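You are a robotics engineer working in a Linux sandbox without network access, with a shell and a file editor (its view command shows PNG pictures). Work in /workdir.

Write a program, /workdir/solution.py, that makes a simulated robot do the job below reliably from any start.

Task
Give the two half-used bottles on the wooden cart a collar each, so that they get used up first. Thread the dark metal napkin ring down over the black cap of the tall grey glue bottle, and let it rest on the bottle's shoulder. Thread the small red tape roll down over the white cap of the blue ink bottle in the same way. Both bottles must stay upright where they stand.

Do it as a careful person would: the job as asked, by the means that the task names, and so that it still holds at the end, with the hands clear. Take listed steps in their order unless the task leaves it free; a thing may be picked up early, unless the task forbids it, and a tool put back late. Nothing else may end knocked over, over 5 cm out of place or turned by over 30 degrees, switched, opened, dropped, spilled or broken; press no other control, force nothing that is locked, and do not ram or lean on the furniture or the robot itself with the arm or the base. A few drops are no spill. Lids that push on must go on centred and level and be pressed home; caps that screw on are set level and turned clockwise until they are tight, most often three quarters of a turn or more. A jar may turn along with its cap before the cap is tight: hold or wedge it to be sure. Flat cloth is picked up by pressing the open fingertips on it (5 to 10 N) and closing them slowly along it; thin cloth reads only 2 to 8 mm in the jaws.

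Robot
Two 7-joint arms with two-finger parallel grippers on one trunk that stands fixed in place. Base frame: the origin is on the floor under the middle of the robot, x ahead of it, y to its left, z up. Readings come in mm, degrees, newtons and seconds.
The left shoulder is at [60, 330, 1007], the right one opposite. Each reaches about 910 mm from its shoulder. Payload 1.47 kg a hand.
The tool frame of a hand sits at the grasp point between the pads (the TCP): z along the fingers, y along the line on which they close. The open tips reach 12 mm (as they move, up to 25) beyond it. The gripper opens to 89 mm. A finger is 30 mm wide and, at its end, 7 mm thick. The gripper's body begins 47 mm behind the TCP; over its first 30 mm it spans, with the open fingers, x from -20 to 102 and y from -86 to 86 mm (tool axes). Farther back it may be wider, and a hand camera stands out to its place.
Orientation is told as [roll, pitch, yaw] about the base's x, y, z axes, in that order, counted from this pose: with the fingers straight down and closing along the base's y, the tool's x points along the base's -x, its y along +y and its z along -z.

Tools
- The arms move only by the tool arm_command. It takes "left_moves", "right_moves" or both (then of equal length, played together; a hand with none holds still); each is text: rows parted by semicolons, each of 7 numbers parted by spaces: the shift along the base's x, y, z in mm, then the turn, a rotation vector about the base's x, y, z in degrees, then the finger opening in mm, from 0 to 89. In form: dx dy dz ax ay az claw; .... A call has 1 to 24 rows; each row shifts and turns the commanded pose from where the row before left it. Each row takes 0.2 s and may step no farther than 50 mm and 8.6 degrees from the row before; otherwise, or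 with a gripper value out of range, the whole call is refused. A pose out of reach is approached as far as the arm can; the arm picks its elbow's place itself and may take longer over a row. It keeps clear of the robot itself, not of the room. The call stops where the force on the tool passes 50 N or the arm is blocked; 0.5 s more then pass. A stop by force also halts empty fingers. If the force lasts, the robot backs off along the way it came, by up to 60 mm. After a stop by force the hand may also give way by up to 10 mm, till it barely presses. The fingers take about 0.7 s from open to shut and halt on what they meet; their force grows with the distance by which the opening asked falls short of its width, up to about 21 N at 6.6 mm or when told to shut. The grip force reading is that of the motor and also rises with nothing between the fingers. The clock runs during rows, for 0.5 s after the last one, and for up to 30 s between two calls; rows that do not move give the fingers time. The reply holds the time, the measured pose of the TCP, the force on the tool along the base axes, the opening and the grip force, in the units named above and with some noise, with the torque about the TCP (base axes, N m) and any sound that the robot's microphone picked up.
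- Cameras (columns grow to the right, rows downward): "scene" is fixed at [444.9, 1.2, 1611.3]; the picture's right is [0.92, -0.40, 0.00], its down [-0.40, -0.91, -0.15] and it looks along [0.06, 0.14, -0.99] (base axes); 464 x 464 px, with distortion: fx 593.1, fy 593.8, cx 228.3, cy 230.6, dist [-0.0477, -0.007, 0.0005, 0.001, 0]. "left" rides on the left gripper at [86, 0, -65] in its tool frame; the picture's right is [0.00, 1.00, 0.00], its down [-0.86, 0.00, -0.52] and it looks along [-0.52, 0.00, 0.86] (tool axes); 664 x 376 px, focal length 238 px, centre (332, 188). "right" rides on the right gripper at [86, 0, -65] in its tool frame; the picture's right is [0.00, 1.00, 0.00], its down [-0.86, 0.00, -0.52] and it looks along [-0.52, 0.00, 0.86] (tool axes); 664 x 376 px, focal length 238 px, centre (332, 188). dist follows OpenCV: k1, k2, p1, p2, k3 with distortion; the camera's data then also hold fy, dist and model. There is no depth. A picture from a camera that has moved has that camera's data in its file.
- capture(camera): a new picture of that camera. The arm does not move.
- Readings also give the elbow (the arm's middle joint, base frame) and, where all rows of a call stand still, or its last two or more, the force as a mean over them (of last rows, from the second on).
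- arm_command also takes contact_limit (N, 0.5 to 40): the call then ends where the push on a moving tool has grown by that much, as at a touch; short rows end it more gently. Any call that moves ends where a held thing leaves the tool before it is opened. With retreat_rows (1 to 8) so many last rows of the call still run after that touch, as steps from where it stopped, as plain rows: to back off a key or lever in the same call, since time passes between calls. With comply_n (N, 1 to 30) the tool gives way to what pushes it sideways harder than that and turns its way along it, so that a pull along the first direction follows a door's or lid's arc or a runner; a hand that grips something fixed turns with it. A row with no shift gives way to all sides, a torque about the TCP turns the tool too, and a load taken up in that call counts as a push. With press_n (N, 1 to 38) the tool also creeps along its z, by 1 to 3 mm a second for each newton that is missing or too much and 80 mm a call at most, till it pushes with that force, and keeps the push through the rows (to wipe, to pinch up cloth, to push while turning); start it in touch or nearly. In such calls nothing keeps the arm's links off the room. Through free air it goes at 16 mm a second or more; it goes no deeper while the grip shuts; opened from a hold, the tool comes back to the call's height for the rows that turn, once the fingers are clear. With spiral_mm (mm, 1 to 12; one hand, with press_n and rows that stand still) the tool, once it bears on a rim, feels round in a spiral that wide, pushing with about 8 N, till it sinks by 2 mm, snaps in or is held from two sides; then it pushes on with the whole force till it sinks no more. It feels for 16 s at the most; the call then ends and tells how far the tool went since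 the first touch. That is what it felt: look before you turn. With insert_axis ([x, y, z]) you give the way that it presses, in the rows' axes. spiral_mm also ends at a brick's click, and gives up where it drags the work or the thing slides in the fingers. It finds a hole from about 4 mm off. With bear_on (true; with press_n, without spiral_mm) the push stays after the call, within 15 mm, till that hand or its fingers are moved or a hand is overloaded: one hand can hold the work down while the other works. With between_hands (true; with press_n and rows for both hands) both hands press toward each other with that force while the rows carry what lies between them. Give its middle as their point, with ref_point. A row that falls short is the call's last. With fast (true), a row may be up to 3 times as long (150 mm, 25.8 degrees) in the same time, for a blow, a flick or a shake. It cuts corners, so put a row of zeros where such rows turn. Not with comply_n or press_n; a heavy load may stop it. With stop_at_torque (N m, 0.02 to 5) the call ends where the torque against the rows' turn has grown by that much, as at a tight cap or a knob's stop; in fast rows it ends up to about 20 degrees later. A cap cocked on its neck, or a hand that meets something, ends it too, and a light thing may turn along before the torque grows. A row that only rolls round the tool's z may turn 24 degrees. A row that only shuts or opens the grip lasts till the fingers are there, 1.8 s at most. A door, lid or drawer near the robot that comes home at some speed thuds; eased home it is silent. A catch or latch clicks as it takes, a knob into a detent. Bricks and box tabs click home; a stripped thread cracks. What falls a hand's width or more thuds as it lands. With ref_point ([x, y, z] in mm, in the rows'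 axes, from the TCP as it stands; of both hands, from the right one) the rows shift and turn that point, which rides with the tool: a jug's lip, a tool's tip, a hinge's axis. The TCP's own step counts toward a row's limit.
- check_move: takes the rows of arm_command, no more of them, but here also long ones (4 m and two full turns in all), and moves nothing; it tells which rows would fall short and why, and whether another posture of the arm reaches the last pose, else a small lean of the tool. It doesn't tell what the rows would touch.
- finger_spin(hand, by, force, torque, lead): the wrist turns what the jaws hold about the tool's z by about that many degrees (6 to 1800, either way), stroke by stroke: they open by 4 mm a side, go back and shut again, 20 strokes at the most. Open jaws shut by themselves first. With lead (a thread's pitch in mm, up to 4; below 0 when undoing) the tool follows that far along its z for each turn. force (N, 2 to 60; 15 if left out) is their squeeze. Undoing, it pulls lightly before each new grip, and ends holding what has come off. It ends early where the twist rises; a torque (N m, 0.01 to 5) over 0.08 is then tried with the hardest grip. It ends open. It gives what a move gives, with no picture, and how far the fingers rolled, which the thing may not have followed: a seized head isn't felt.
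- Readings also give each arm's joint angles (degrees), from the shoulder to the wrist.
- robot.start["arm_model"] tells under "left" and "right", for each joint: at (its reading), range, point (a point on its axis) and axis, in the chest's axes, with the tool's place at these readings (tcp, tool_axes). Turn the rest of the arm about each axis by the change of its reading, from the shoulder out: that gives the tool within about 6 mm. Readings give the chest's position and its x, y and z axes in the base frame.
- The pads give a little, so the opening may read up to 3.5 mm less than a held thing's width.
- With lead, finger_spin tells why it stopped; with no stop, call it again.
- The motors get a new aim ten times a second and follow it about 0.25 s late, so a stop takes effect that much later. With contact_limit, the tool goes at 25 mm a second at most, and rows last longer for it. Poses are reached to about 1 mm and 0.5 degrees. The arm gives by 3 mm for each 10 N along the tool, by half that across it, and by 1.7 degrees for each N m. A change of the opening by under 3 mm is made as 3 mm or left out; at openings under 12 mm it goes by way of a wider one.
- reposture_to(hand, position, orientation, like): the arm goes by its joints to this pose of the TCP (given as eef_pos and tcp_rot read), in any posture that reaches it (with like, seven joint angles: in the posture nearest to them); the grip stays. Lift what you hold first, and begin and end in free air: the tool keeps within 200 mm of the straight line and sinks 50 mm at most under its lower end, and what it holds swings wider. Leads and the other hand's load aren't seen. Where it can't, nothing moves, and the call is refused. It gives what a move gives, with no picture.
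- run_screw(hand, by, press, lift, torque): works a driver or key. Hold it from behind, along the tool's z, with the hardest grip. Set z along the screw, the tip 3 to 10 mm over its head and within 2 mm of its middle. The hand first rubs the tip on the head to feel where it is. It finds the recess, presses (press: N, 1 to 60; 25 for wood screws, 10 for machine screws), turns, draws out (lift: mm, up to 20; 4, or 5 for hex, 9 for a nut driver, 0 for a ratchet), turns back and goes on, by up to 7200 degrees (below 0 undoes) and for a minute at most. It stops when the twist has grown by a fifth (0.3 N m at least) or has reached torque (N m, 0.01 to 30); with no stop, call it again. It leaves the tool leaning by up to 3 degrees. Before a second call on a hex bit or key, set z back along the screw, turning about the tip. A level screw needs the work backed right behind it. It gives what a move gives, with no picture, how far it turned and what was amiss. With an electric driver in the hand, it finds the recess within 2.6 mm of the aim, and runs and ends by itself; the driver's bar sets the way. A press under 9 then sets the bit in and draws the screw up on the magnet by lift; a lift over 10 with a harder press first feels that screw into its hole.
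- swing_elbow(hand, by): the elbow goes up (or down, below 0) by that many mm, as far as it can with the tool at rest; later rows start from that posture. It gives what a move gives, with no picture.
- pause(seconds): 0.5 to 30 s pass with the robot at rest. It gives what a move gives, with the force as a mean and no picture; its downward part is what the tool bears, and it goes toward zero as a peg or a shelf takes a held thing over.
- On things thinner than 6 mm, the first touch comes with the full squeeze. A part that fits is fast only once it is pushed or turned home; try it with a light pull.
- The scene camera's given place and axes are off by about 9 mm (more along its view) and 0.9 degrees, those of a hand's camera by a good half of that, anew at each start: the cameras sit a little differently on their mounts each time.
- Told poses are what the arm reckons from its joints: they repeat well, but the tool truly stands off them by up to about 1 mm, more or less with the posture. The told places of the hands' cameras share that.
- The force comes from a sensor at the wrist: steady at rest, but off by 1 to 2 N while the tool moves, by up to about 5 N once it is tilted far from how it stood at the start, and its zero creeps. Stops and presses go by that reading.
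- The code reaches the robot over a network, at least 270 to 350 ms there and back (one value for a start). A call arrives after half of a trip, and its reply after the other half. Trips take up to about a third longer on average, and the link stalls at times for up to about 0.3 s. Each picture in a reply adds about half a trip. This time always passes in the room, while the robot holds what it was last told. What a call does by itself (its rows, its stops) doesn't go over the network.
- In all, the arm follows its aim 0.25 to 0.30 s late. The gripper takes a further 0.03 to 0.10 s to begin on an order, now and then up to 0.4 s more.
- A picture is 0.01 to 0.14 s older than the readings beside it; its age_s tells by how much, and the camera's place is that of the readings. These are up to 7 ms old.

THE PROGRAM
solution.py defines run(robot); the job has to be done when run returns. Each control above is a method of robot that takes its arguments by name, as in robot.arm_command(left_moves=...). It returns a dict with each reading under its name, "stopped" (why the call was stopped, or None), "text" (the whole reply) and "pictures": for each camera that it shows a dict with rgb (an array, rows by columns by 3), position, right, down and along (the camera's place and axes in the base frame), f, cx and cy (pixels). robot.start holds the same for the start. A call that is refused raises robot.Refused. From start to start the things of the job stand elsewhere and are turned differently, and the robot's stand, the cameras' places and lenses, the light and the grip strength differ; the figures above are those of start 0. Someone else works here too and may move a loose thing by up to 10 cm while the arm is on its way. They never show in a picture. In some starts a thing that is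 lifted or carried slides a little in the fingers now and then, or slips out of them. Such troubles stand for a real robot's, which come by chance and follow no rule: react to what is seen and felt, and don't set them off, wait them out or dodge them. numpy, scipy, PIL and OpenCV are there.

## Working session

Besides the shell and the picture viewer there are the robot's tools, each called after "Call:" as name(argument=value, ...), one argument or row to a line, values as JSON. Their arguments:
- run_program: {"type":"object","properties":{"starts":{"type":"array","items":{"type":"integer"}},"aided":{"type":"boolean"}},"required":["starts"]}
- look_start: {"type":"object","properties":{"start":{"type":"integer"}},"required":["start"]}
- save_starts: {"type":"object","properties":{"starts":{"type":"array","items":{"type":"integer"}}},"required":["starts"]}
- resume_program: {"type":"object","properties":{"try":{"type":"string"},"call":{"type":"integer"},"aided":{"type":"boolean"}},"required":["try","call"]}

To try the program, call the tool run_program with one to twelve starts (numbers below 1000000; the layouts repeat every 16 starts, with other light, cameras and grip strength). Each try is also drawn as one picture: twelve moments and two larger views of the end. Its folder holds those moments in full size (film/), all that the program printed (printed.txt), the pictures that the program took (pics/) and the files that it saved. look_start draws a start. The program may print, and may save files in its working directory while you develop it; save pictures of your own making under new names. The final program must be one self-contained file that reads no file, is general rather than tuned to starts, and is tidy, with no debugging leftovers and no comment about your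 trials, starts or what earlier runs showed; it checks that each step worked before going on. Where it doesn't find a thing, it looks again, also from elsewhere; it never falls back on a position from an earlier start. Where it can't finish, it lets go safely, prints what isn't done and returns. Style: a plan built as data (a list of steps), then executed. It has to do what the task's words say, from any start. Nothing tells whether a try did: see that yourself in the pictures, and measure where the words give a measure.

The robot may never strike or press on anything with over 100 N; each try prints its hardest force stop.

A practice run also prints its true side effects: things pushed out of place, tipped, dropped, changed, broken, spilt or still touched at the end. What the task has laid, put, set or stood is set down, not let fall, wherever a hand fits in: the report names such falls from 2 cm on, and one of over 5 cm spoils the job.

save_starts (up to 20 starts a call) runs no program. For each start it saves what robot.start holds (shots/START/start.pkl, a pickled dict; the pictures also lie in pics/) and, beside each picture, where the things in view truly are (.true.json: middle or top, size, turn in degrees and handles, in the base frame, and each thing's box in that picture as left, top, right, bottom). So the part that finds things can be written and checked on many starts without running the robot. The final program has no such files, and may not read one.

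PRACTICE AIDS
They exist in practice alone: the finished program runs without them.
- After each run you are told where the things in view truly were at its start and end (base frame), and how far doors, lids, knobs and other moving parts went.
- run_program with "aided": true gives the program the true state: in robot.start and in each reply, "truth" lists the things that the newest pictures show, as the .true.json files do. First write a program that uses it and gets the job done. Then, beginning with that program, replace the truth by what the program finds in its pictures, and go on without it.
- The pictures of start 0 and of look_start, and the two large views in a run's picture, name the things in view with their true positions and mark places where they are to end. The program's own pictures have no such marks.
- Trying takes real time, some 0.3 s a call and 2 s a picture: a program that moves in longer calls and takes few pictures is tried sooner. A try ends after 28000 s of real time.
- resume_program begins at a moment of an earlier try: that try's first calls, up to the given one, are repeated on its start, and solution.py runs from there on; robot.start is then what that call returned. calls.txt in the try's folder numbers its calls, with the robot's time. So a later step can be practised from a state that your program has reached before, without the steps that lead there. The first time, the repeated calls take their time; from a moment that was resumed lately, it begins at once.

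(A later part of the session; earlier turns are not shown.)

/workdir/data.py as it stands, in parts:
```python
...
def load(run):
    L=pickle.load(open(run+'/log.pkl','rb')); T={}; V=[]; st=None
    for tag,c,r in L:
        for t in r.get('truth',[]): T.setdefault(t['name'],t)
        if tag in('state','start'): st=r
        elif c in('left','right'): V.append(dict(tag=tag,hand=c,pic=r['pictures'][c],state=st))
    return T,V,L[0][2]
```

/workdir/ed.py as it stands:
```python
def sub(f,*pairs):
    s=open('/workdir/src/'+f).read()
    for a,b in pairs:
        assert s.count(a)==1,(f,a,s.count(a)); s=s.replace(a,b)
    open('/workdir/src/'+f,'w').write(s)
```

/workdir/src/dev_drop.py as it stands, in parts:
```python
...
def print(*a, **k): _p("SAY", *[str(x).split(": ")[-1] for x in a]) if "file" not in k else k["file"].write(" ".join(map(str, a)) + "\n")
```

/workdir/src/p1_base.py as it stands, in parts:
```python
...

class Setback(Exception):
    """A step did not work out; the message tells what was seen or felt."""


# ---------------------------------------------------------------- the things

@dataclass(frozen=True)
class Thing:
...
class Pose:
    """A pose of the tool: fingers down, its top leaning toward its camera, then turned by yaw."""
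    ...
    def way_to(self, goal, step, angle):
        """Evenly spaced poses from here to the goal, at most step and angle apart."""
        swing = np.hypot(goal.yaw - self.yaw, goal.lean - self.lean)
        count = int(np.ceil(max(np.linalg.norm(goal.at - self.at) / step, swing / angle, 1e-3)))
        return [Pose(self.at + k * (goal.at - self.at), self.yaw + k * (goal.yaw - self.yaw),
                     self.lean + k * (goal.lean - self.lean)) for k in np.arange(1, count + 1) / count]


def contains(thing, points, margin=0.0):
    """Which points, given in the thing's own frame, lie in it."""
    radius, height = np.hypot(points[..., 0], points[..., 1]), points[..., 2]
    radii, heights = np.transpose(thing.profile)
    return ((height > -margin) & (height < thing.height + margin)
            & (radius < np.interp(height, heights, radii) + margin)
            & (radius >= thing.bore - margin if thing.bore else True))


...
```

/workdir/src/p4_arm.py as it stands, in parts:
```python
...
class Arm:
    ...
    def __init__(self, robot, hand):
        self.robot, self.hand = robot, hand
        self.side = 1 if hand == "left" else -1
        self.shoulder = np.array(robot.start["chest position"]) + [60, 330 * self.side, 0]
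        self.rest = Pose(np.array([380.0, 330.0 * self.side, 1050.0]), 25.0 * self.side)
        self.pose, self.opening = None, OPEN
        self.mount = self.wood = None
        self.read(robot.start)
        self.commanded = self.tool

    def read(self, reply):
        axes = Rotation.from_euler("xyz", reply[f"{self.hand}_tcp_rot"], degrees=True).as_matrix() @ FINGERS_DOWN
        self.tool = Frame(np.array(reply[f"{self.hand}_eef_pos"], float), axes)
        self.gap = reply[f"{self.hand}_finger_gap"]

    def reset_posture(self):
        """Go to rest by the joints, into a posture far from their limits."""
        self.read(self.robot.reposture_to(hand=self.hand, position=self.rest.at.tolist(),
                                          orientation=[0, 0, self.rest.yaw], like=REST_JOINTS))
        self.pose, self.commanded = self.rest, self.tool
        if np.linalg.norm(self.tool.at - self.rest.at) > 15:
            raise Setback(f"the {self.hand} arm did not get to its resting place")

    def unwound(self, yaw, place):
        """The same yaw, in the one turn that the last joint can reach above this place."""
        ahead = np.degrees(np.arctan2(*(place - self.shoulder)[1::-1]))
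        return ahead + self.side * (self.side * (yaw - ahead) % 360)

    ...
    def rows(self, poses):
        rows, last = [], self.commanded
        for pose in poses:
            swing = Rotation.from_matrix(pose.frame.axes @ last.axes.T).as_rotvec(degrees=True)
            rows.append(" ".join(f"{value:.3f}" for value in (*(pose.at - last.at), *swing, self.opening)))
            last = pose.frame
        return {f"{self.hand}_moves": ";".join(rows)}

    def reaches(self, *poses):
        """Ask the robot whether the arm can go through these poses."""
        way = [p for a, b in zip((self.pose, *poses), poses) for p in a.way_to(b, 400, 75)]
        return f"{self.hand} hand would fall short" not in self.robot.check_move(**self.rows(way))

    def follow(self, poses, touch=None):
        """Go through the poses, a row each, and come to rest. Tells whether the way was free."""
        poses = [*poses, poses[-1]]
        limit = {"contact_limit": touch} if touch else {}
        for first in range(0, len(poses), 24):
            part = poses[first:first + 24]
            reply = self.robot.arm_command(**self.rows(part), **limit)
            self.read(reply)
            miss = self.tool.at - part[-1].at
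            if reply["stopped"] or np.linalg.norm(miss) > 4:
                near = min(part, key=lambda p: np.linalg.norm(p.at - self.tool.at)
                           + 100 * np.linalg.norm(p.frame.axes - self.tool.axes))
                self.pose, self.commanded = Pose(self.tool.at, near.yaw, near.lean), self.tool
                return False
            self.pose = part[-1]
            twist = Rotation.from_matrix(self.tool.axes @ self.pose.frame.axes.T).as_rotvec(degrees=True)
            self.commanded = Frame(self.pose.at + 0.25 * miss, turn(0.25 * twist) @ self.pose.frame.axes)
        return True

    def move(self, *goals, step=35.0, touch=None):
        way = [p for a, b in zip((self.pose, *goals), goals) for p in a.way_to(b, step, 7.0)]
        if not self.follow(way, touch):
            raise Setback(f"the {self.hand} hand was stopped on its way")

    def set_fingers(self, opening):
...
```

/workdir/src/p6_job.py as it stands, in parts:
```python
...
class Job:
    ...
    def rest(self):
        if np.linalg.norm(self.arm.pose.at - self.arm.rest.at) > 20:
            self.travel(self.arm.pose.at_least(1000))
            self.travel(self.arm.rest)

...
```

```bash
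cd /workdir && cat lib.py; cat ed.py; cat brief.py; cat tdrop.py; cat tplan.py; ls runs | tail -30; cat shots/0/pics/*scene*.true.json 2>/dev/null | head -60
```

```text
import sys,pickle,glob,time,os
exec(''.join(open('/workdir/src/'+f).read() for f in('p1_base.py','p2_see.py','p3_find.py','p4_arm.py','p5_plan.py')))
np.set_printoptions(suppress=True,linewidth=200,precision=2)
BY={t.name:t for t in THINGS}
def views(run): return pickle.load(open(run+'/views.pkl','rb'))
def mkview(d): return View(dict(rgb=d['rgb'],f=d['f'],cx=d['c'][0],cy=d['c'][1]),Frame(*d['tool']),d['gap'],Frame(*d['mount']),d['wood'])
def mkcart(d):
    c=Cart.__new__(Cart); c.cells=grid(c.XS,c.YS,[730.]); c.__dict__.update(d['cart']); return c
def mkscene(d,key='before'):
    s=Scene(mkcart(d)); s.places={BY[k]:Frame(*f) for k,f in d[key].items()}; return s
def inhand(d,v): return [(BY[d['ring']],v.tool@Frame(*d['hold2']))] if d['ring'] else []
def draw(v,items,centre,half=70,sc=3,gamma=.6):
    u=v.pixels(centre); u=np.round(u)
    im=cv2.getRectSubPix(v.image,(2*half+1,2*half+1),tuple(map(float,u))); im=(255*(im/255)**gamma).astype(np.uint8)
    im=cv2.resize(im,None,fx=sc,fy=sc,interpolation=cv2.INTER_CUBIC)
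    for t,f,oth,fing in items:
        p=v.edges(t,f,oth,fing)[0]
        for q in (v.pixels(f.out(p))-u+half+.5)*sc-.5: cv2.circle(im,tuple(np.round(q*16).astype(int)),10,(0,255,0),-1,cv2.LINE_AA,4)
    return im
def sheet(ims,cols,out='m.png'):
    ims=list(ims)
    while len(ims)%cols: ims.append(ims[0]*0)
    cv2.imwrite(out,np.vstack([np.hstack(ims[i:i+cols]) for i in range(0,len(ims),cols)])[...,::-1])
def sub(f,*pairs):
    s=open('/workdir/src/'+f).read()
    for a,b in pairs:
        assert s.count(a)==1,(f,a,s.count(a)); s=s.replace(a,b)
    open('/workdir/src/'+f,'w').write(s)
import sys,re,glob
for run in sorted(sum([glob.glob('runs/'+p) for p in sys.argv[1:]],[])):
    out=[]
    L=open(run+'/trace.txt').read().split('\n')
    for i,l in enumerate(L):
        if l.startswith(' #'):
            m=re.search(r'F \[(.*?)\]',l)
            if not m: out.append(l[:200]); continue
            F=[float(x) for x in m.group(1).split(',')]
            if 'left the tool' in l: out.append('SLIP'+l.split()[0]+l[l.index('['):l.index(']')+1])
            elif 'stopped' in l and not L[i+1].startswith('  creep'): out.append('STOP'+l[:190])
            elif max(map(abs,F))>3.5: out.append('F%s%s'%(l.split()[0],F))
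        elif l.startswith('  option'): out.append('['+l[9:].replace('yaw ','y').replace('lean ','l').replace('room ','r').replace('strain ','s')+']')
        elif l.startswith('  creep'): out.append('creep%s z%.1f'%('' if 'True' in l else ' NOTOUCH',float(l.strip('] ').split()[-1])))
        elif l.startswith('  look'):
            m=re.search(r'sup (\S+)',l)
            if m and float(m.group(1))<.7: out.append('sup%s@%s'%(m.group(1),l.split()[1]))
            for t in re.findall(r'(\w+) ?\?-',l): out.append('no-%s@%s'%(t,l.split()[1]))
        elif l.strip() and not l.startswith(('pick_up','release')): out.append(l.strip())
    print(run[5:],' '.join(out))
import sys,glob,re
for run in sorted(sum([glob.glob('runs/'+p) for p in sys.argv[1:]],[])):
    L=open(run+'/trace.txt').read().split('\n'); print(run[-9:]); last=None
    for i,l in enumerate(L):
        if l.startswith('DROP'):
            k=l.split()[1][:4]; nxt=next((m.group(1) for x in L[i:] for m in [re.search(k+r'\[(.*?)\]',x)] if m and x.startswith('  look')),None)
            print('  ',l[5:].replace('napkin ring','N').replace('tape roll','T')[:110],'->',nxt and [round(float(x)) for x in nxt.split()])
        elif l.startswith('SAY') and 'dropped' not in l and l!=last: print('    ',l); last=l
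import sys,time,json,pickle,glob
exec(''.join(open('src/'+f).read() for f in('p1_base.py','p2_see.py','p3_find.py','p4_arm.py','p5_plan.py')))
TH=dict(zip(['napkin ring','glue bottle','paper tape roll','ink bottle'],[NAPKIN_RING,GLUE_BOTTLE,TAPE_ROLL,INK_BOTTLE]))
class R: pass
CB=[t for t in json.load(open('shots/0/pics/000_scene.true.json'))['things'] if t['name']=='card box'][0]['centre']
def fake_cart(dx,dy):
    c=Cart.__new__(Cart); c.cells=grid(c.XS,c.YS,[730.]); c.back=np.where(c.YS>8+dy,706.5,732.5)+dx
    c.to_boxes=c.signed_distance(c.XS[:,None]>=c.back-3); c.to_bags=c.signed_distance((c.YS[None]<-163+dy)&(c.XS[:,None]>480+dx)); return c
def layout(s):
    T={}
    for c in ['scene','left','right']:
        for t in json.load(open(f'shots/{s}/pics/000_{c}.true.json'))['things']: T[t['name']]=t
    dx,dy={0: (0, 0), 1: (100, -50), 2: (50, 0), 4: (0, -50), 6: (50, 0), 7: (50, 0), 8: (50, -50), 9: (100, -50), 10: (0, 0), 11: (50, -50), 12: (0, -50), 13: (50, -50), 14: (100, 0), 15: (0, -50), 3: (100, -50), 5: (50, -100)}[s]
    return T,dx,dy
if __name__=='__main__':
  for s in range(16):
    T,dx,dy=layout(s); r=R(); r.start=pickle.load(open(f'shots/{s}/start.pkl','rb'))
    arms=[Arm(r,'left'),Arm(r,'right')]; sc=Scene(fake_cart(dx,dy))
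    for n,t in TH.items(): sc.places[t]=Frame(np.r_[T[n]['centre'][:2],730.])
    print(s,dx,dy,end=': ')
    for ring,b in((NAPKIN_RING,GLUE_BOTTLE),(TAPE_ROLL,INK_BOTTLE)):
        t=time.time(); tr=sc.transfers(arms,ring,sc.places[ring].at,sc.places[b].at+b.seat*UP,(b,))
        if tr:
            x=tr[0]; print('%s lean %.0f take %.0f (%.0f,%.1f) put %.0f (%.0f,%.1f) %.1fs'%(x.arm.hand,x.takes[0].pose.lean,x.takes[0].pose.yaw,x.takes[0].room,x.arm.strain(x.takes[0].pose),x.puts[0].pose.yaw,x.puts[0].room,x.arm.strain(x.puts[0].pose.at_least(920)),time.time()-t),end=' | ')
        else: print('NONE',end=' | ')
        sc.places[ring]=sc.places[b].shifted(b.seat*UP)
    print()
005_start0
006_start1
006_start10
006_start13
006_start15
006_start3
006_start5
006_start6
006_start9
007_start1010
008_start1008
008_start1009
008_start1011
008_start1013
008_start1014
008_start1016
009_start1026
009_start1028
009_start1031
009_start1033
009_start1034
009_start1035
009_start1036
009_start1037
009_start1038
009_start1039
010_start1040
010_start1042
010_start1044
010_start1047
{"time_s": 0.0, "things": [{"name": "napkin ring", "centre": [533.0, 117.0, 739.0], "size": [36.0, 34.0, 18.0], "yaw": -58.0, "tilt": 0, "foot_top_z": [730.0, 748.0], "box": [227, 217, 253, 243]}, {"name": "glue bottle", "centre": [611.0, 37.0, 792.0], "size": [42.0, 40.0, 125.0], "yaw": -18.0, "tilt": 0, "foot_top_z": [730.0, 855.0], "box": [295, 236, 335, 273]}, {"name": "paper tape roll", "centre": [598.0, 129.0, 737.0], "size": [44.0, 44.0, 15.0], "yaw": -105.0, "tilt": 0, "foot_top_z": [730.0, 745.0], "box": [261, 191, 291, 221]}, {"name": "ink bottle", "centre": [674.0, 132.0, 777.0], "size": [34.0, 32.0, 95.0], "yaw": -91.0, "tilt": 0, "foot_top_z": [730.0, 825.0], "box": [309, 162, 339, 196]}, {"name":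 "card box lid", "centre": [785.0, -145.0, 911.0], "size": [280.0, 110.0, 35.0], "yaw": -90.0, "tilt": 0, "foot_top_z": [894.0, 929.0], "box": [430, 216, 468, 308]}, {"name": "gift card", "centre": [785.0, -190.0, 930.0], "size": [150.0, 80.0, 3.0], "yaw": -100.0, "tilt": 0, "foot_top_z": [929.0, 932.0]}, {"name": "flat gift bag", "centre": [574.0, -322.0, 754.0], "size": [300.0, 247.0, 8.0], "yaw": -84.0, "tilt": 0, "foot_top_z": [750.0, 759.0], "box": [334, 361, 468, 471]}, {"name": "flat gift bag", "centre": [570.0, -322.0, 747.0], "size": [300.0, 247.0, 8.0], "yaw": -95.0, "tilt": 0, "foot_top_z": [743.0, 752.0], "box": [307, 368, 466, 442]}, {"name": "flat gift bag", "centre": [571.0, -317.0, 740.0], "size": [300.0, 247.0, 8.0], "yaw": -92.0, "tilt": 0, "foot_top_z": [736.0, 745.0], "box": [304, 362, 432, 418]}, {"name": "flat gift bag", "centre": [572.0, -321.0, 733.0], "size": [300.0, 247.0, 8.0], "yaw": -84.0, "tilt": 0, "foot_top_z": [729.0, 738.0], "box": [360, 361, 413, 392]}, {"name": "card box", "centre": [785.0, -145.0, 828.0], "size": [272.0, 102.0, 196.0], "yaw": -90.0, "tilt": 0, "foot_top_z": [730.0, 926.0], "box": [396, 236, 468, 398]}, {"name": "envelope", "centre": [602.0, -233.0, 661.0], "size": [225.0, 100.0, 3.0], "yaw": -178.0, "tilt": 0, "foot_top_z": [660.0, 663.0]}, {"name": "magazine", "centre": [601.0, -227.0, 653.0], "size": [200.0, 265.0, 6.0], "yaw": -177.0, "tilt": 0, "foot_top_z": [650.0, 656.0]}, {"name": "booklet", "centre": [607.0, -232.0, 647.0], "size": [216.0, 279.0, 5.0], "yaw": -178.0, "tilt": 0, "foot_top_z": [645.0, 650.0]}, {"name": "booklet", "centre": [613.0, 66.0, 653.0], "size": [216.0, 279.0, 4.0], "yaw": -177.0, "tilt": 0, "foot_top_z": [651.0, 655.0]}, {"name": "cart pull out tray", "centre": [690.0, -180.0, 635.0], "handles":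 [[480.0, -180.0, 635.0]], "moves": "slides", "axis": [-1.0, 0.0, 0.0], "now": 0.0, "shut_open": [0.0, 260.0]}]}
```

View /workdir/start0/pics/000_scene.png

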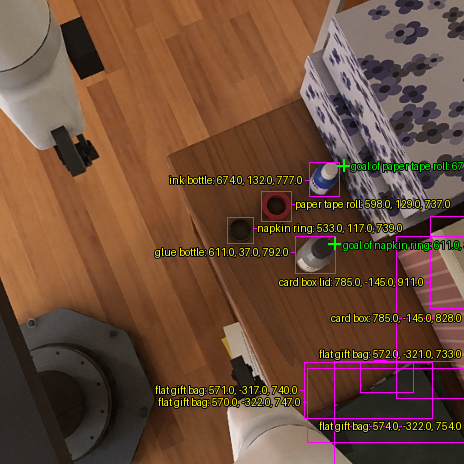

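```bash
cd /workdir && python tdrop.py '010*' | cut -c1-170; ls runs/010_start1047; grep -n "stopped on its way" runs/010_start104*/trace.txt | awk -F: '{print $1}' | uniq -c
```

```text
start1040
     SAY things no longer stand as they did
   N at [534. 153.] [('napk', [527.0, 168.0, 739.0], [36.0, 34.0, 18.0])] -> [525, 167, 731]
   N at [608.  39.] [('napk', [530.0, 22.0, 739.0], [36.0, 34.0, 18.0])] -> [529, 22, 731]
     SAY the left hand was stopped on its way
   N at [548.  26.] [('napk', [523.0, -11.0, 739.0], [36.0, 34.0, 18.0])] -> [522, -11, 731]
   N at [524. -48.] [('napk', [526.0, -46.0, 739.0], [36.0, 34.0, 18.0])] -> [524, -46, 731]
   N at [525. -46.] [('napk', [525.0, -46.0, 739.0], [36.0, 34.0, 18.0])] -> [524, -46, 731]
   T at [668. 132.] [('pape', [592.0, 110.0, 737.0], [44.0, 44.0, 15.0])] -> [591, 109, 730]
   T at [540. 115.] [('pape', [543.0, 110.0, 737.0], [44.0, 44.0, 15.0])] -> [541, 110, 731]
   T at [669. 132.] [('pape', [674.0, 134.0, 812.0], [44.0, 44.0, 15.0])] -> [672, 132, 804]
start1042
   N at [701. 110.] [('napk', [701.0, 165.0, 739.0], [36.0, 34.0, 18.0])] -> [700, 165, 730]
   N at [671. -17.] [('napk', [677.0, 1.0, 739.0], [36.0, 34.0, 18.0])] -> [676, 2, 730]
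   N at [520. -41.] [('napk', [326.0, 19.0, 17.0], [36.0, 34.0, 18.0])] -> None
     SAY the napkin ring is not in sight
     SAY the left hand was stopped on its way
     SAY thread the napkin ring onto the glue bottle
     SAY the left hand was stopped on its way
     SAY thread the tape roll onto the ink bottle
     SAY the left hand was stopped on its way
     SAY clear the hands
start1044
   N at [589.  91.] [('napk', [594.0, 84.0, 739.0], [36.0, 34.0, 18.0])] -> [595, 84, 730]
   N at [532. 159.] [('napk', [168.0, -147.0, 55.0], [36.0, 34.0, 18.0])] -> None
     SAY the napkin ring is not in sight
     SAY the left hand was stopped on its way
     SAY thread the napkin ring onto the glue bottle
     SAY the left hand was stopped on its way
     SAY thread the tape roll onto the ink bottle
     SAY the left hand was stopped on its way
     SAY clear the hands
start1047
     SAY things no longer stand as they did
   N at [ 623. -114.] [('napk', [619.0, -129.0, 739.0], [36.0, 34.0, 18.0])] -> [619, -129, 730]
   N at [649.  40.] [('napk', [718.0, -5.0, 747.0], [36.0, 34.0, 18.0])] -> [723, -1, 730]
     SAY the napkin ring is not in sight
     SAY the left hand was stopped on its way
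     SAY thread the napkin ring onto the glue bottle
     SAY the left hand was stopped on its way
     SAY thread the tape roll onto the ink bottle
     SAY the left hand was stopped on its way
     SAY clear the hands
calls.txt
film
film.png
pics
printed.txt
solution.py
trace.txt
views.pkl
      3 runs/010_start1040/trace.txt
     31 runs/010_start1042/trace.txt
     32 runs/010_start1044/trace.txt
     29 runs/010_start1047/trace.txt
```

```bash
cd /workdir && python tplan.py; python - <<'E'
import pickle
s=pickle.load(open('shots/0/start.pkl','rb'))
for j in s['arm_model']['left']['joints'] if 'joints' in s['arm_model']['left'] else s['arm_model']['left'].items(): print(j)
E
```

```text
0 0 0: left lean -0 take 0 (28,0.0) put 0 (34,0.0) 0.2s | left lean 30 take -10 (25,0.6) put 0 (10,0.1) 0.2s | 
1 100 -50: right lean 8 take -40 (8,0.7) put 20 (79,1.0) 0.1s | left lean -12 take 110 (21,0.0) put 140 (66,0.6) 0.1s | 
2 50 0: left lean 22 take 10 (21,0.0) put 0 (45,0.1) 0.1s | right lean -0 take -50 (21,0.1) put 0 (54,0.0) 0.2s | 
3 100 -50: left lean 22 take -10 (32,0.3) put 0 (60,0.0) 0.1s | NONE | 
4 0 -50: left lean 8 take 80 (23,0.0) put 10 (124,0.0) 0.2s | right lean 15 take 0 (95,0.0) put -10 (25,0.0) 0.2s | 
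5 50 -100: right lean 30 take 0 (9,0.1) put 10 (29,0.1) 0.1s | left lean 30 take 10 (21,0.1) put 0 (101,0.0) 0.1s | 
6 50 0: left lean -0 take -10 (14,0.6) put 0 (90,0.2) 0.2s | right lean 30 take 30 (99,0.6) put 10 (4,0.5) 0.1s | 
7 50 0: left lean -0 take 40 (22,0.0) put 0 (39,0.3) 0.2s | right lean 22 take 0 (64,0.0) put 0 (27,0.0) 0.2s | 
8 50 -50: right lean -0 take -30 (23,0.0) put 0 (86,0.0) 0.2s | left lean 15 take 220 (10,0.0) put 10 (25,0.0) 0.2s | 
9 100 -50: left lean 22 take 0 (37,0.2) put 10 (23,0.0) 0.1s | right lean 22 take 20 (94,0.3) put -10 (28,0.2) 0.1s | 
10 0 0: left lean 8 take 30 (27,0.0) put 0 (55,0.0) 0.2s | left lean -0 take 20 (38,0.0) put 0 (26,0.0) 0.2s | 
11 50 -50: left lean 30 take 20 (16,0.8) put 0 (67,0.1) 0.1s | left lean 8 take 0 (22,0.0) put 0 (52,0.0) 0.2s | 
12 0 -50: right lean 15 take -40 (24,0.0) put 0 (62,0.0) 0.2s | left lean -0 take 10 (38,0.0) put 0 (38,0.0) 0.2s | 
13 50 -50: right lean 15 take -50 (20,0.0) put -10 (71,0.0) 0.2s | right lean 8 take 0 (38,0.0) put 0 (44,0.4) 0.2s | 
14 100 0: right lean 15 take 0 (28,0.0) put 0 (56,0.4) 0.1s | left lean -0 take 0 (79,0.0) put 10 (31,0.6) 0.2s | 
15 0 -50: right lean 15 take -260 (20,0.2) put 0 (51,0.0) 0.2s | right lean 22 take -40 (12,0.0) put 0 (92,0.0) 0.2s | 
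('at', [81.53, -46.08, -45.65, 125.1, -31.1, 90.7, -134.26])
('range', [[-175.0, 175.0], [-116.0, 118.0], [-175.0, 175.0], [-3.0, 181.0], [-175.0, 175.0], [-95.0, 178.0], [-175.0, 175.0]])
('point', [[60.0, 330.0, 0.0], [60.0, 330.0, 0.0], [28.9, 538.7, 203.2], [69.8, 519.1, 229.7], [336.9, 302.4, 300.6], [336.9, 302.4, 300.6], [390.1, 248.0, 203.6]])
('axis', [[0.0, 0.0, -1.0], [0.9891, 0.1474, 0.0], [0.1061, -0.7124, -0.6937], [0.6184, 0.5936, -0.515], [-0.6981, 0.7159, -0.0131], [0.7159, 0.6982, 0.0017], [-0.0018, -0.0006, 1.0]])
('slides', [False, False, False, False, False, False, False])
('tcp', [390.4, 248.1, 53.8])
('tool_axes', [[-1.0, -0.0004, -0.0018], [-0.0004, 1.0, 0.0006], [0.0018, 0.0006, -1.0]])
```

```bash
cd /workdir && n=$(grep -n "look_around" runs/010_start1042/trace.txt | tail -n +1 | cut -d: -f1 | tr '\n' ' '); echo $n; k=$(grep -n "napkin ring is not in sight" runs/010_start1042/trace.txt | head -1 | cut -d: -f1); sed -n "$((k-14)),$((k+26))p" runs/010_start1042/trace.txt | cut -c1-150; tail -5 runs/010_start1042/calls.txt | cut -c1-400
```

```text
31 55 81 119 142 149 156 163 170 177 184 191 198 205 212 220 227 234 241 248 255 262 269 276 283 290 297 304 311 318 325
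  look 32 glue[669.68 -57.84 730.55] ink [568.53  11.57 730.02] tape[556.46  97.33 730.7 ] napk?-
  look 32 glue[668.44 -57.29 730.54] ink [567.19  11.94 730.18] tape[555.33  97.34 730.48] napk?-
 #95 r 199.1 [642.5, -60.1, 940.2] [-0.2, -0.1, -9.9] gap 88.8 F [-0.7, -0.1, 0.2] M [0.01, -0.1, 0.0]  
  look 33 glue[669.32 -58.69 730.55] ink [568.31  11.12 729.65] tape[556.23  96.63 730.21] napk?-
 #97 r 203.7 [641.5, 0.2, 939.7] [-0.1, -0.1, -80.0] gap 88.8 F [-0.8, 0.0, 0.2] M [0.0, -0.12, -0.01]  
  look 34 glue[669.33 -57.37 730.58] ink [567.93  11.36 729.56] tape[555.88  97.02 729.9 ] napk?-
 #99 r 208.1 [642.4, -170.2, 940.5] [0.0, -0.2, -20.2] gap 88.8 F [-0.4, 0.0, 0.3] M [0.0, -0.06, 0.0]  
  look 35 glue[669.34 -59.31 730.03] ink ?[567.93  11.36 729.56] tape?[555.88  97.02 729.9 ] napk?-
 #101 r 214.2 [642.0, -99.9, 940.0] [-0.1, -0.1, -130.2] gap 88.8 F [-0.6, -0.2, 0.4] M [0.03, -0.08, 0.0]  
  look 36 glue[669.96 -58.42 729.6 ] ink [568.03  11.1  729.91] tape[556.33  97.03 730.54] napk?-
 #103 r 218.4 [642.1, 0.2, 939.3] [0.0, -0.1, -179.8] gap 88.8 F [-0.6, -0.1, 0.4] M [0.02, -0.08, 0.0]  
  look 37 glue[669.98 -58.   729.72] ink [568.23  10.97 729.88] tape[556.3   96.99 729.6 ] napk?-
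 #105 r 223.6 [641.6, -59.5, 940.1] [-0.2, -0.1, 90.1] gap 88.8 F [-0.6, -0.1, 0.2] M [0.01, -0.09, 0.0]  
  look 38 glue[669.79 -58.93 730.01] ink [568.52  10.75 730.09] tape[556.57  96.49 729.81] napk?-
SAY the napkin ring is not in sight
recover
 #107 r 225.8 [641.6, -59.6, 940.1] [-0.2, -0.1, 90.2] gap 88.8 F [-0.6, -0.1, 0.1] M [0.02, -0.09, 0.0]  
look_around 
 #108 r 231.5 [641.9, -59.7, 939.9] [0.3, 0.2, -119.5] gap 88.8 F [-0.4, -0.3, 1.0] M [0.04, -0.05, -0.01]  
 #109 r 236.2 [642.0, -60.1, 939.7] [-0.1, -0.1, -10.4] gap 88.8 F [-0.7, -0.2, 0.3] M [0.03, -0.1, 0.0]  
  look 39 glue[669.46 -58.71 730.23] ink [568.33  11.03 729.78] tape[556.31  96.6  730.23] napk?-
 #111 r 240.8 [641.3, -0.2, 940.1] [0.1, 0.2, -80.1] gap 88.8 F [-0.7, -0.4, 0.4] M [0.05, -0.11, -0.01]  
  look 40 glue[669.16 -57.46 730.66] ink [567.83  11.27 729.59] tape[555.74  96.99 730.06] napk?-
 #113 r 245.2 [641.6, -170.2, 940.0] [0.2, 0.0, -19.9] gap 88.8 F [-0.7, -0.1, 0.4] M [0.01, -0.11, 0.0]  
  look 41 glue[669.22 -59.35 729.94] ink ?[567.83  11.27 729.59] tape?[555.74  96.99 730.06] napk?-
 #115 r 251.2 [641.8, -99.5, 939.8] [-0.1, 0.2, -129.9] gap 88.8 F [-0.6, -0.3, 0.4] M [0.04, -0.09, 0.0]  
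  look 42 glue[669.52 -58.66 729.56] ink [567.39  10.77 729.71] tape[555.63  96.76 730.33] napk?-
 #117 r 255.4 [641.4, 0.3, 940.2] [-0.1, 0.0, -180.0] gap 88.8 F [-0.6, -0.2, 0.4] M [0.03, -0.09, 0.0]  
  look 43 glue[669.81 -58.07 729.6 ] ink [568.18  10.98 729.91] tape[556.24  97.04 729.64] napk?-
 #119 r 260.7 [641.8, -59.4, 940.6] [0.1, -0.1, 90.0] gap 88.8 F [-0.4, -0.2, 0.3] M [0.03, -0.06, 0.0]  
  look 44 glue[669.5  -59.   730.05] ink [568.21  10.72 730.2 ] tape[556.15  96.58 729.81] napk?-
 #121 r 263.8 [641.5, -60.2, 999.9] [0.1, -0.1, 90.0] gap 88.8 F [-0.4, -0.2, 0.4] M [0.04, -0.06, 0.0]  
 #122 r 269.4 [476.4, -229.1, 1030.8] [0.0, 0.3, -115.9] gap 88.8 F [-0.3, 0.4, 0.4] M [-0.03, -0.04, 0.0]  
 #123 r 273.5 [378.7, -329.5, 1049.1] [-0.1, -0.2, -25.1] gap 88.8 F [-0.5, -0.2, 0.6] M [0.03, -0.07, 0.0]  
 #124 l 277.4 [618.2, 59.6, 939.0] [0.0, -0.1, 10.2] gap 28.4 F [0.2, 0.2, 0.0] M [-0.04, 0.05, 0.01]  
  look 45 glue[669.05 -57.14 730.26] ink [567.89  11.88 730.21] tape[555.48  97.67 731.  ] napk?-
 #126 l 281.3 [639.2, 11.1, 939.4] [-0.1, 0.2, 69.9] gap 28.4 F [0.1, 0.3, 0.0] M [-0.02, -0.01, 0.0]  
SAY the left hand was stopped on its way
recover
 #127 l 282.5 [639.2, 11.1, 939.6] [0.0, -0.3, 66.0] gap 28.4 F [0.1, 0.1, 0.1] M [-0.02, 0.02, 0.0]  
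look_around 
237 521.5 s arm_command
238 523.0 s arm_command
239 524.2 s arm_command
240 525.6 s arm_command
241 526.9 s arm_command
```

```bash
cd /workdir && k=$(grep -n "napkin ring is not in sight" runs/010_start1042/trace.txt | head -1 | cut -d: -f1); sed -n "$((k-32)),$((k-14))p;$((k+26)),$((k+42))p" runs/010_start1042/trace.txt | cut -c1-150; ls runs/010_start1042/; head -c 600 runs/010_start1042/printed.txt
```

```text
 #75 l 149.3 [642.4, -0.4, 940.0] [0.0, 0.1, 80.1] gap 28.4 F [0.1, 0.1, 0.2] M [-0.02, 0.02, 0.01]  
  look 25 glue[669.62 -58.06 730.51] ink [567.77  11.46 729.82] tape[555.53  97.03 730.12] napk?-
 #77 l 153.8 [614.9, 169.8, 940.3] [-0.1, 0.2, 20.0] gap 28.4 F [0.1, 0.1, 0.1] M [-0.02, 0.02, 0.0]  
  look 26 glue[668.88 -55.54 730.67] ink [568.04  12.25 730.14] tape[555.64  98.1  731.03] napk?-
 #79 l 159.8 [618.2, 99.6, 939.2] [0.2, -0.2, 129.9] gap 28.4 F [0.3, 0.0, 0.1] M [0.0, 0.06, 0.0]  
  look 27 glue?[668.88 -55.54 730.67] ink [567.85  11.37 729.73] tape[555.96  96.88 729.99] napk?-
 #81 l 164.2 [641.4, -0.2, 940.1] [-0.2, 0.0, -179.8] gap 28.4 F [-0.1, 0.1, 0.1] M [-0.01, 0.0, 0.02]  
  look 28 glue[669.99 -58.28 729.8 ] ink [568.15  10.7  730.06] tape[556.04  96.68 729.67] napk?-
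 #83 l 169.3 [618.0, 59.7, 940.0] [0.1, 0.0, -90.2] gap 28.4 F [0.0, 0.0, 0.0] M [0.0, 0.01, 0.0]  
  look 29 glue?[669.99 -58.28 729.8 ] ink [568.48  11.95 730.12] tape[556.22  97.54 730.37] napk?-
 #85 l 172.6 [617.9, 60.1, 1000.3] [0.1, 0.0, -90.2] gap 28.4 F [0.0, 0.1, 0.1] M [-0.02, 0.02, 0.01]  
 #86 l 178.2 [468.3, 229.3, 1030.3] [-0.1, 0.2, 115.9] gap 28.4 F [0.3, -0.1, -0.1] M [0.03, 0.06, 0.0]  
 #87 l 182.3 [380.2, 329.8, 1049.0] [-0.2, 0.0, 25.3] gap 28.4 F [0.3, 0.1, 0.1] M [-0.02, 0.05, 0.0]  
 #88 r 183.9 [380.0, -329.9, 1050.1] [0.2, 0.1, -24.8] gap 88.8 F [-0.4, -0.1, 0.3] M [0.01, -0.07, 0.0]  
 #89 r 186.8 [559.9, -79.4, 1004.6] [-0.5, -0.1, -0.1] gap 88.8 F [-0.5, -0.1, -0.2] M [0.02, -0.08, -0.02]  
 #91 r 189.6 [579.7, 90.1, 1005.2] [-0.1, -10.0, 15.0] gap 88.8 F [-0.8, -0.1, 0.6] M [0.01, -0.1, -0.01]  
 #93 r 193.6 [590.1, 55.3, 1005.1] [-0.2, 0.0, -75.0] gap 88.8 F [-0.6, -0.2, 0.3] M [0.03, -0.09, 0.0]  
  look 32 glue[668.63 -58.99 729.86] ink [567.6   10.83 729.79] tape[555.6   96.27 730.06] napk?-
  look 32 glue[669.68 -57.84 730.55] ink [568.53  11.57 730.02] tape[556.46  97.33 730.7 ] napk?-
look_around 
 #128 l 286.0 [617.6, 59.5, 940.8] [-0.2, -0.1, 9.8] gap 28.4 F [0.1, 0.0, -0.1] M [0.0, 0.02, 0.0]  
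  look 46 glue[669.08 -57.88 730.18] ink [567.84  11.36 729.94] tape[555.45  97.2  730.87] napk?-
 #130 l 290.0 [638.4, 10.1, 940.7] [0.0, 0.0, 69.8] gap 28.4 F [0.4, 0.0, -0.2] M [0.01, 0.06, 0.01]  
SAY the left hand was stopped on its way
recover
 #131 l 291.2 [638.4, 10.1, 940.8] [0.0, 0.0, 66.2] gap 28.4 F [-0.1, 0.3, -0.2] M [-0.04, -0.01, 0.0]  
look_around 
 #132 l 294.7 [617.8, 60.0, 939.4] [-0.1, -0.1, 10.0] gap 28.4 F [0.0, 0.0, 0.2] M [0.0, -0.01, 0.01]  
  look 47 glue[669.01 -57.41 730.15] ink [567.94  11.73 729.97] tape[555.68  97.66 730.79] napk?-
 #134 l 298.4 [639.0, 9.1, 939.9] [-0.2, 0.4, 70.5] gap 28.4 F [-0.2, 0.0, -0.1] M [0.0, -0.02, 0.0]  
SAY the left hand was stopped on its way
recover
 #135 l 299.6 [638.5, 10.1, 939.8] [-0.2, 0.2, 72.6] gap 28.4 F [0.0, -0.1, 0.1] M [0.02, 0.01, 0.0]  
look_around 
 #136 l 303.3 [617.2, 61.5, 940.1] [-0.2, -0.2, 9.7] gap 28.4 F [0.0, 0.1, 0.0] M [-0.01, 0.02, 0.0]  
  look 48 glue[669.05 -57.65 730.15] ink [568.03  11.57 729.89] tape[555.79  97.4  730.91] napk?-
calls.txt
film
film.png
pics
printed.txt
solution.py
trace.txt
views.pkl
```

```bash
cd /workdir && python - <<'E'
import pickle
s=pickle.load(open('shots/0/start.pkl','rb')); print([k for k in s])
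E
python brief.py '007*' '009_start1031' '009_start1039' | grep -o "SLIP[^]]*]" ; grep -h -m1 "left the tool" runs/007_start1010/trace.txt | cut -c1-330; tail -22 runs/010_start1040/trace.txt | cut -c1-140
```

```text
['stopped', 'text', 'time_s', 'left_eef_pos', 'left_tcp_rot', 'left_ft_force', 'left_moment', 'left_finger_gap', 'left_grip_force', 'left_joint angles', 'left_elbow', 'right_eef_pos', 'right_tcp_rot', 'right_ft_force', 'right_moment', 'right_finger_gap', 'right_grip_force', 'right_joint angles', 'right_elbow', 'chest position', 'chest axes', 'pictures', 'arm_model']
SLIP#27[624.3, 106.1, 889.7]
SLIP#65[644.5, 26.6, 911.9]
SLIP#41[641.1, -65.4, 907.0]
SLIP#33[559.9, -149.4, 903.7]
 #27 l 52.2 [624.3, 106.1, 889.7] [0.3, -14.7, -0.2] gap 28.0 F [-0.4, -0.4, 0.0] M [0.08, -0.05, 0.01] stopped in row 7 (left hand): the held thing left the tool; the commanded pose is now the measured one 
 #260 l 502.9 [670.1, 134.5, 866.0] [0.0, -21.8, -0.1] gap 56.7 F [-0.3, 0.1, -0.2] M [-0.03, -0.06, -0.01]  
  look 87 glue?[609.68  35.23 730.59] ink [672.9  132.41 730.2 ] tape[673.42 134.18 803.64] napk[610.83  37.9  827.74]
 #262 l 506.9 [670.3, 133.8, 831.0] [0.0, -21.8, -0.1] gap 56.7 F [-0.1, -0.3, -0.1] M [0.03, -0.04, 0.02]  
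  look 88 glue?[609.68  35.23 730.59] ink [672.85 132.37 730.48] tape[673.59 134.15 803.73] napk?[610.83  37.9  827.74]
 #264 l 509.9 [670.3, 133.8, 831.3] [0.0, -21.8, -0.1] gap 43.5 F [-0.3, -0.2, 0.0] M [0.02, -0.06, 0.02]  
  look 89 glue?[609.68  35.23 730.59] ink [672.84 132.39 730.74] napk?[610.83  37.9  827.74] hold [ 6.84  0.02 26.67] lean 21.8 sup 0.91 foo
 #266 l 513.7 [670.7, 134.0, 899.6] [0.0, -22.0, 0.3] gap 43.5 F [-0.2, 0.1, 0.1] M [-0.02, -0.03, 0.0]  
  look 90 glue?[609.68  35.23 730.59] ink [673.1  132.51 730.59] napk[610.7   37.75 828.05] hold [ 6.73 -0.01 26.79] lean 21.9 sup 1.00 foot
  option left yaw 0 lean 22 room 11 strain 0.2
 #269 l 517.1 [668.9, 131.8, 893.2] [0.0, -22.0, 0.3] gap 43.5 F [0.0, 0.1, 0.0] M [-0.02, -0.01, -0.01]  
  look 91 glue?[609.68  35.23 730.59] ink [672.99 132.09 730.29] napk[610.53  37.41 827.8 ] hold [ 6.8  -0.02 26.75] lean 22.0 sup 0.98 foot
 #271 l 520.5 [669.3, 132.2, 859.7] [0.0, -22.0, -0.2] gap 43.5 F [-0.1, 0.0, -0.1] M [0.0, -0.02, 0.0]  
  look 92 glue?[609.68  35.23 730.59] ink [672.87 132.46 730.37] napk?[610.53  37.41 827.8 ] hold [ 6.84 -0.   26.73] lean 22.1 sup 0.99 foo
 #273 l 526.0 [669.3, 132.1, 831.1] [0.0, -22.0, -0.2] gap 43.5 F [-0.2, -0.4, 0.4] M [0.04, -0.03, 0.02] stopped in row 17 (left hand): the
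  creep touched True foot [672.97 132.08 803.75]
release
 #274 l 527.9 [669.3, 132.2, 831.2] [0.0, -22.0, -0.2] gap 56.7 F [-0.1, -0.2, 0.0] M [0.02, -0.02, 0.01]  
 #275 l 530.9 [668.8, 131.7, 876.1] [-0.1, -22.0, 0.3] gap 56.7 F [-0.1, 0.0, -0.3] M [0.0, -0.03, 0.0]  
  look 93 glue?[609.68  35.23 730.59] ink [672.84 131.93 730.4 ] tape[672.25 131.69 803.95] napk[610.52  37.67 828.18]
 #277 l 534.3 [669.1, 132.2, 1000.0] [-0.1, -22.3, 0.2] gap 56.7 F [-0.3, 0.0, 0.1] M [-0.01, -0.06, -0.01]  
 #278 l 538.0 [380.5, 330.4, 1050.6] [-0.2, 0.0, 25.1] gap 56.7 F [-0.2, -0.2, -0.1] M [0.03, -0.03, 0.0]  
cpu 38
```

```bash
cd /workdir && cp -r src src_v1 && python - <<'E'
from ed import sub
sub('p1_base.py',
('''class Setback(Exception):
    """A step did not work out; the message tells what was seen or felt."""
''','''class Setback(Exception):
    """A step did not work out; the message tells what was seen or felt."""


class Impasse(Setback):
    """A setback that beginning again would not mend."""
'''))
sub('p4_arm.py',
('''        self.mount = self.wood = None
''','''        self.mount = self.wood = self.rest_joints = None
        self.cramped = False       # it fell short of a pose though nothing stopped it
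'''),
('''        self.gap = reply[f"{self.hand}_finger_gap"]
''','''        self.gap = reply[f"{self.hand}_finger_gap"]
        self.joints = np.array(reply[f"{self.hand}_joint angles"], float)
'''),
('''        self.pose, self.commanded = self.rest, self.tool
        if np.linalg.norm(self.tool.at - self.rest.at) > 15:
            raise Setback(f"the {self.hand} arm did not get to its resting place")
''','''        self.pose, self.commanded = self.rest, self.tool
        if self.from_rest() > 15:
            raise Setback(f"the {self.hand} arm did not get to its resting place")
        self.rest_joints, self.cramped = self.joints, False

    def from_rest(self):
        return np.linalg.norm(self.tool.at - self.rest.at)
'''),
('''        way = [p for a, b in zip((self.pose, *poses), poses) for p in a.way_to(b, 400, 75)]
        return f"{self.hand} hand would fall short" not in self.robot.check_move(**self.rows(way))
''','''        answer = self.robot.check_move(**self.rows(way_through((self.pose, *poses), 400, 75)))
        return f"{self.hand} hand would fall short" not in answer
'''),
('''    def follow(self, poses, touch=None):
        """Go through the poses, a row each, and come to rest. Tells whether the way was free."""
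        poses = [*poses, poses[-1]]
''','''    def follow(self, poses, touch=None):
        """Go through the poses, a row each, and come to a halt. Tells whether it got to the last."""
        poses = [*poses, poses[-1]]
'''),
('''                self.pose, self.commanded = Pose(self.tool.at, near.yaw, near.lean), self.tool
                return False
''','''                self.pose, self.commanded = Pose(self.tool.at, near.yaw, near.lean), self.tool
                self.cramped |= not reply["stopped"]
                return False
'''),
('''    def move(self, *goals, step=35.0, touch=None):
        way = [p for a, b in zip((self.pose, *goals), goals) for p in a.way_to(b, step, 7.0)]
        if not self.follow(way, touch):
            raise Setback(f"the {self.hand} hand was stopped on its way")
''','''    def goes(self, *goals, step=35.0, touch=None):
        """Go straight from goal to goal. Tells whether it got to the last."""
        return self.follow(way_through((self.pose, *goals), step, 7.0), touch)

    def move(self, *goals, step=35.0, touch=None):
        if not self.goes(*goals, step=step, touch=touch):
            raise Setback(f"the {self.hand} hand " + ("fell short" if self.cramped else "was stopped on its way"))
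'''))
sub('p1_base.py',
('''def contains(thing, points, margin=0.0):''','''def way_through(poses, step, angle):
    return [pose for start, goal in zip(poses, poses[1:]) for pose in start.way_to(goal, step, angle)]


def contains(thing, points, margin=0.0):'''))
E
grep -n "check_move" -A3 src/dev_tail.py | head; python - <<'E'
import glob,re
# what check_move gives back
print(open('/workdir/runs/010_start1040/calls.txt').read()[:300])
E
grep -h "fall short" runs/*/trace.txt | head -3 | cut -c1-420
```

```text
17:            if name == "check_move" and "fall short" in r["text"]: _p(" #%d" % s.n, r["text"][:300])
18-            return r
19-        return f
20-def _wrap(cls, name, after=None):
1 1.6 s reposture_to
2 4.0 s reposture_to
3 5.9 s arm_command
4 8.8 s arm_command
5 9.3 s capture
6 12.4 s arm_command
7 12.8 s capture
8 17.6 s arm_command
9 17.9 s capture
10 20.8 s check_move
11 22.9 s arm_command
12 27.0 s arm_command
13 27.4 s capture
14 33.1 s arm_command
15 33.5 s capture
16 
 #55 left hand would fall short: row 1, 2 (row 1: the arm is stretched; short by 29.0 mm and 36.0 degrees; another posture of the arm reaches the last pose)
 #56 left hand would fall short: row 1, 2, 3 (row 1: the arm is stretched; short by 29.0 mm and 33.0 degrees; another posture of the arm reaches the last pose)
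 #57 left hand would fall short: row 1, 2, 3 (row 1: the arm is stretched; short by 27.0 mm and 31.0 degrees; another posture of the arm reaches the last pose)
```

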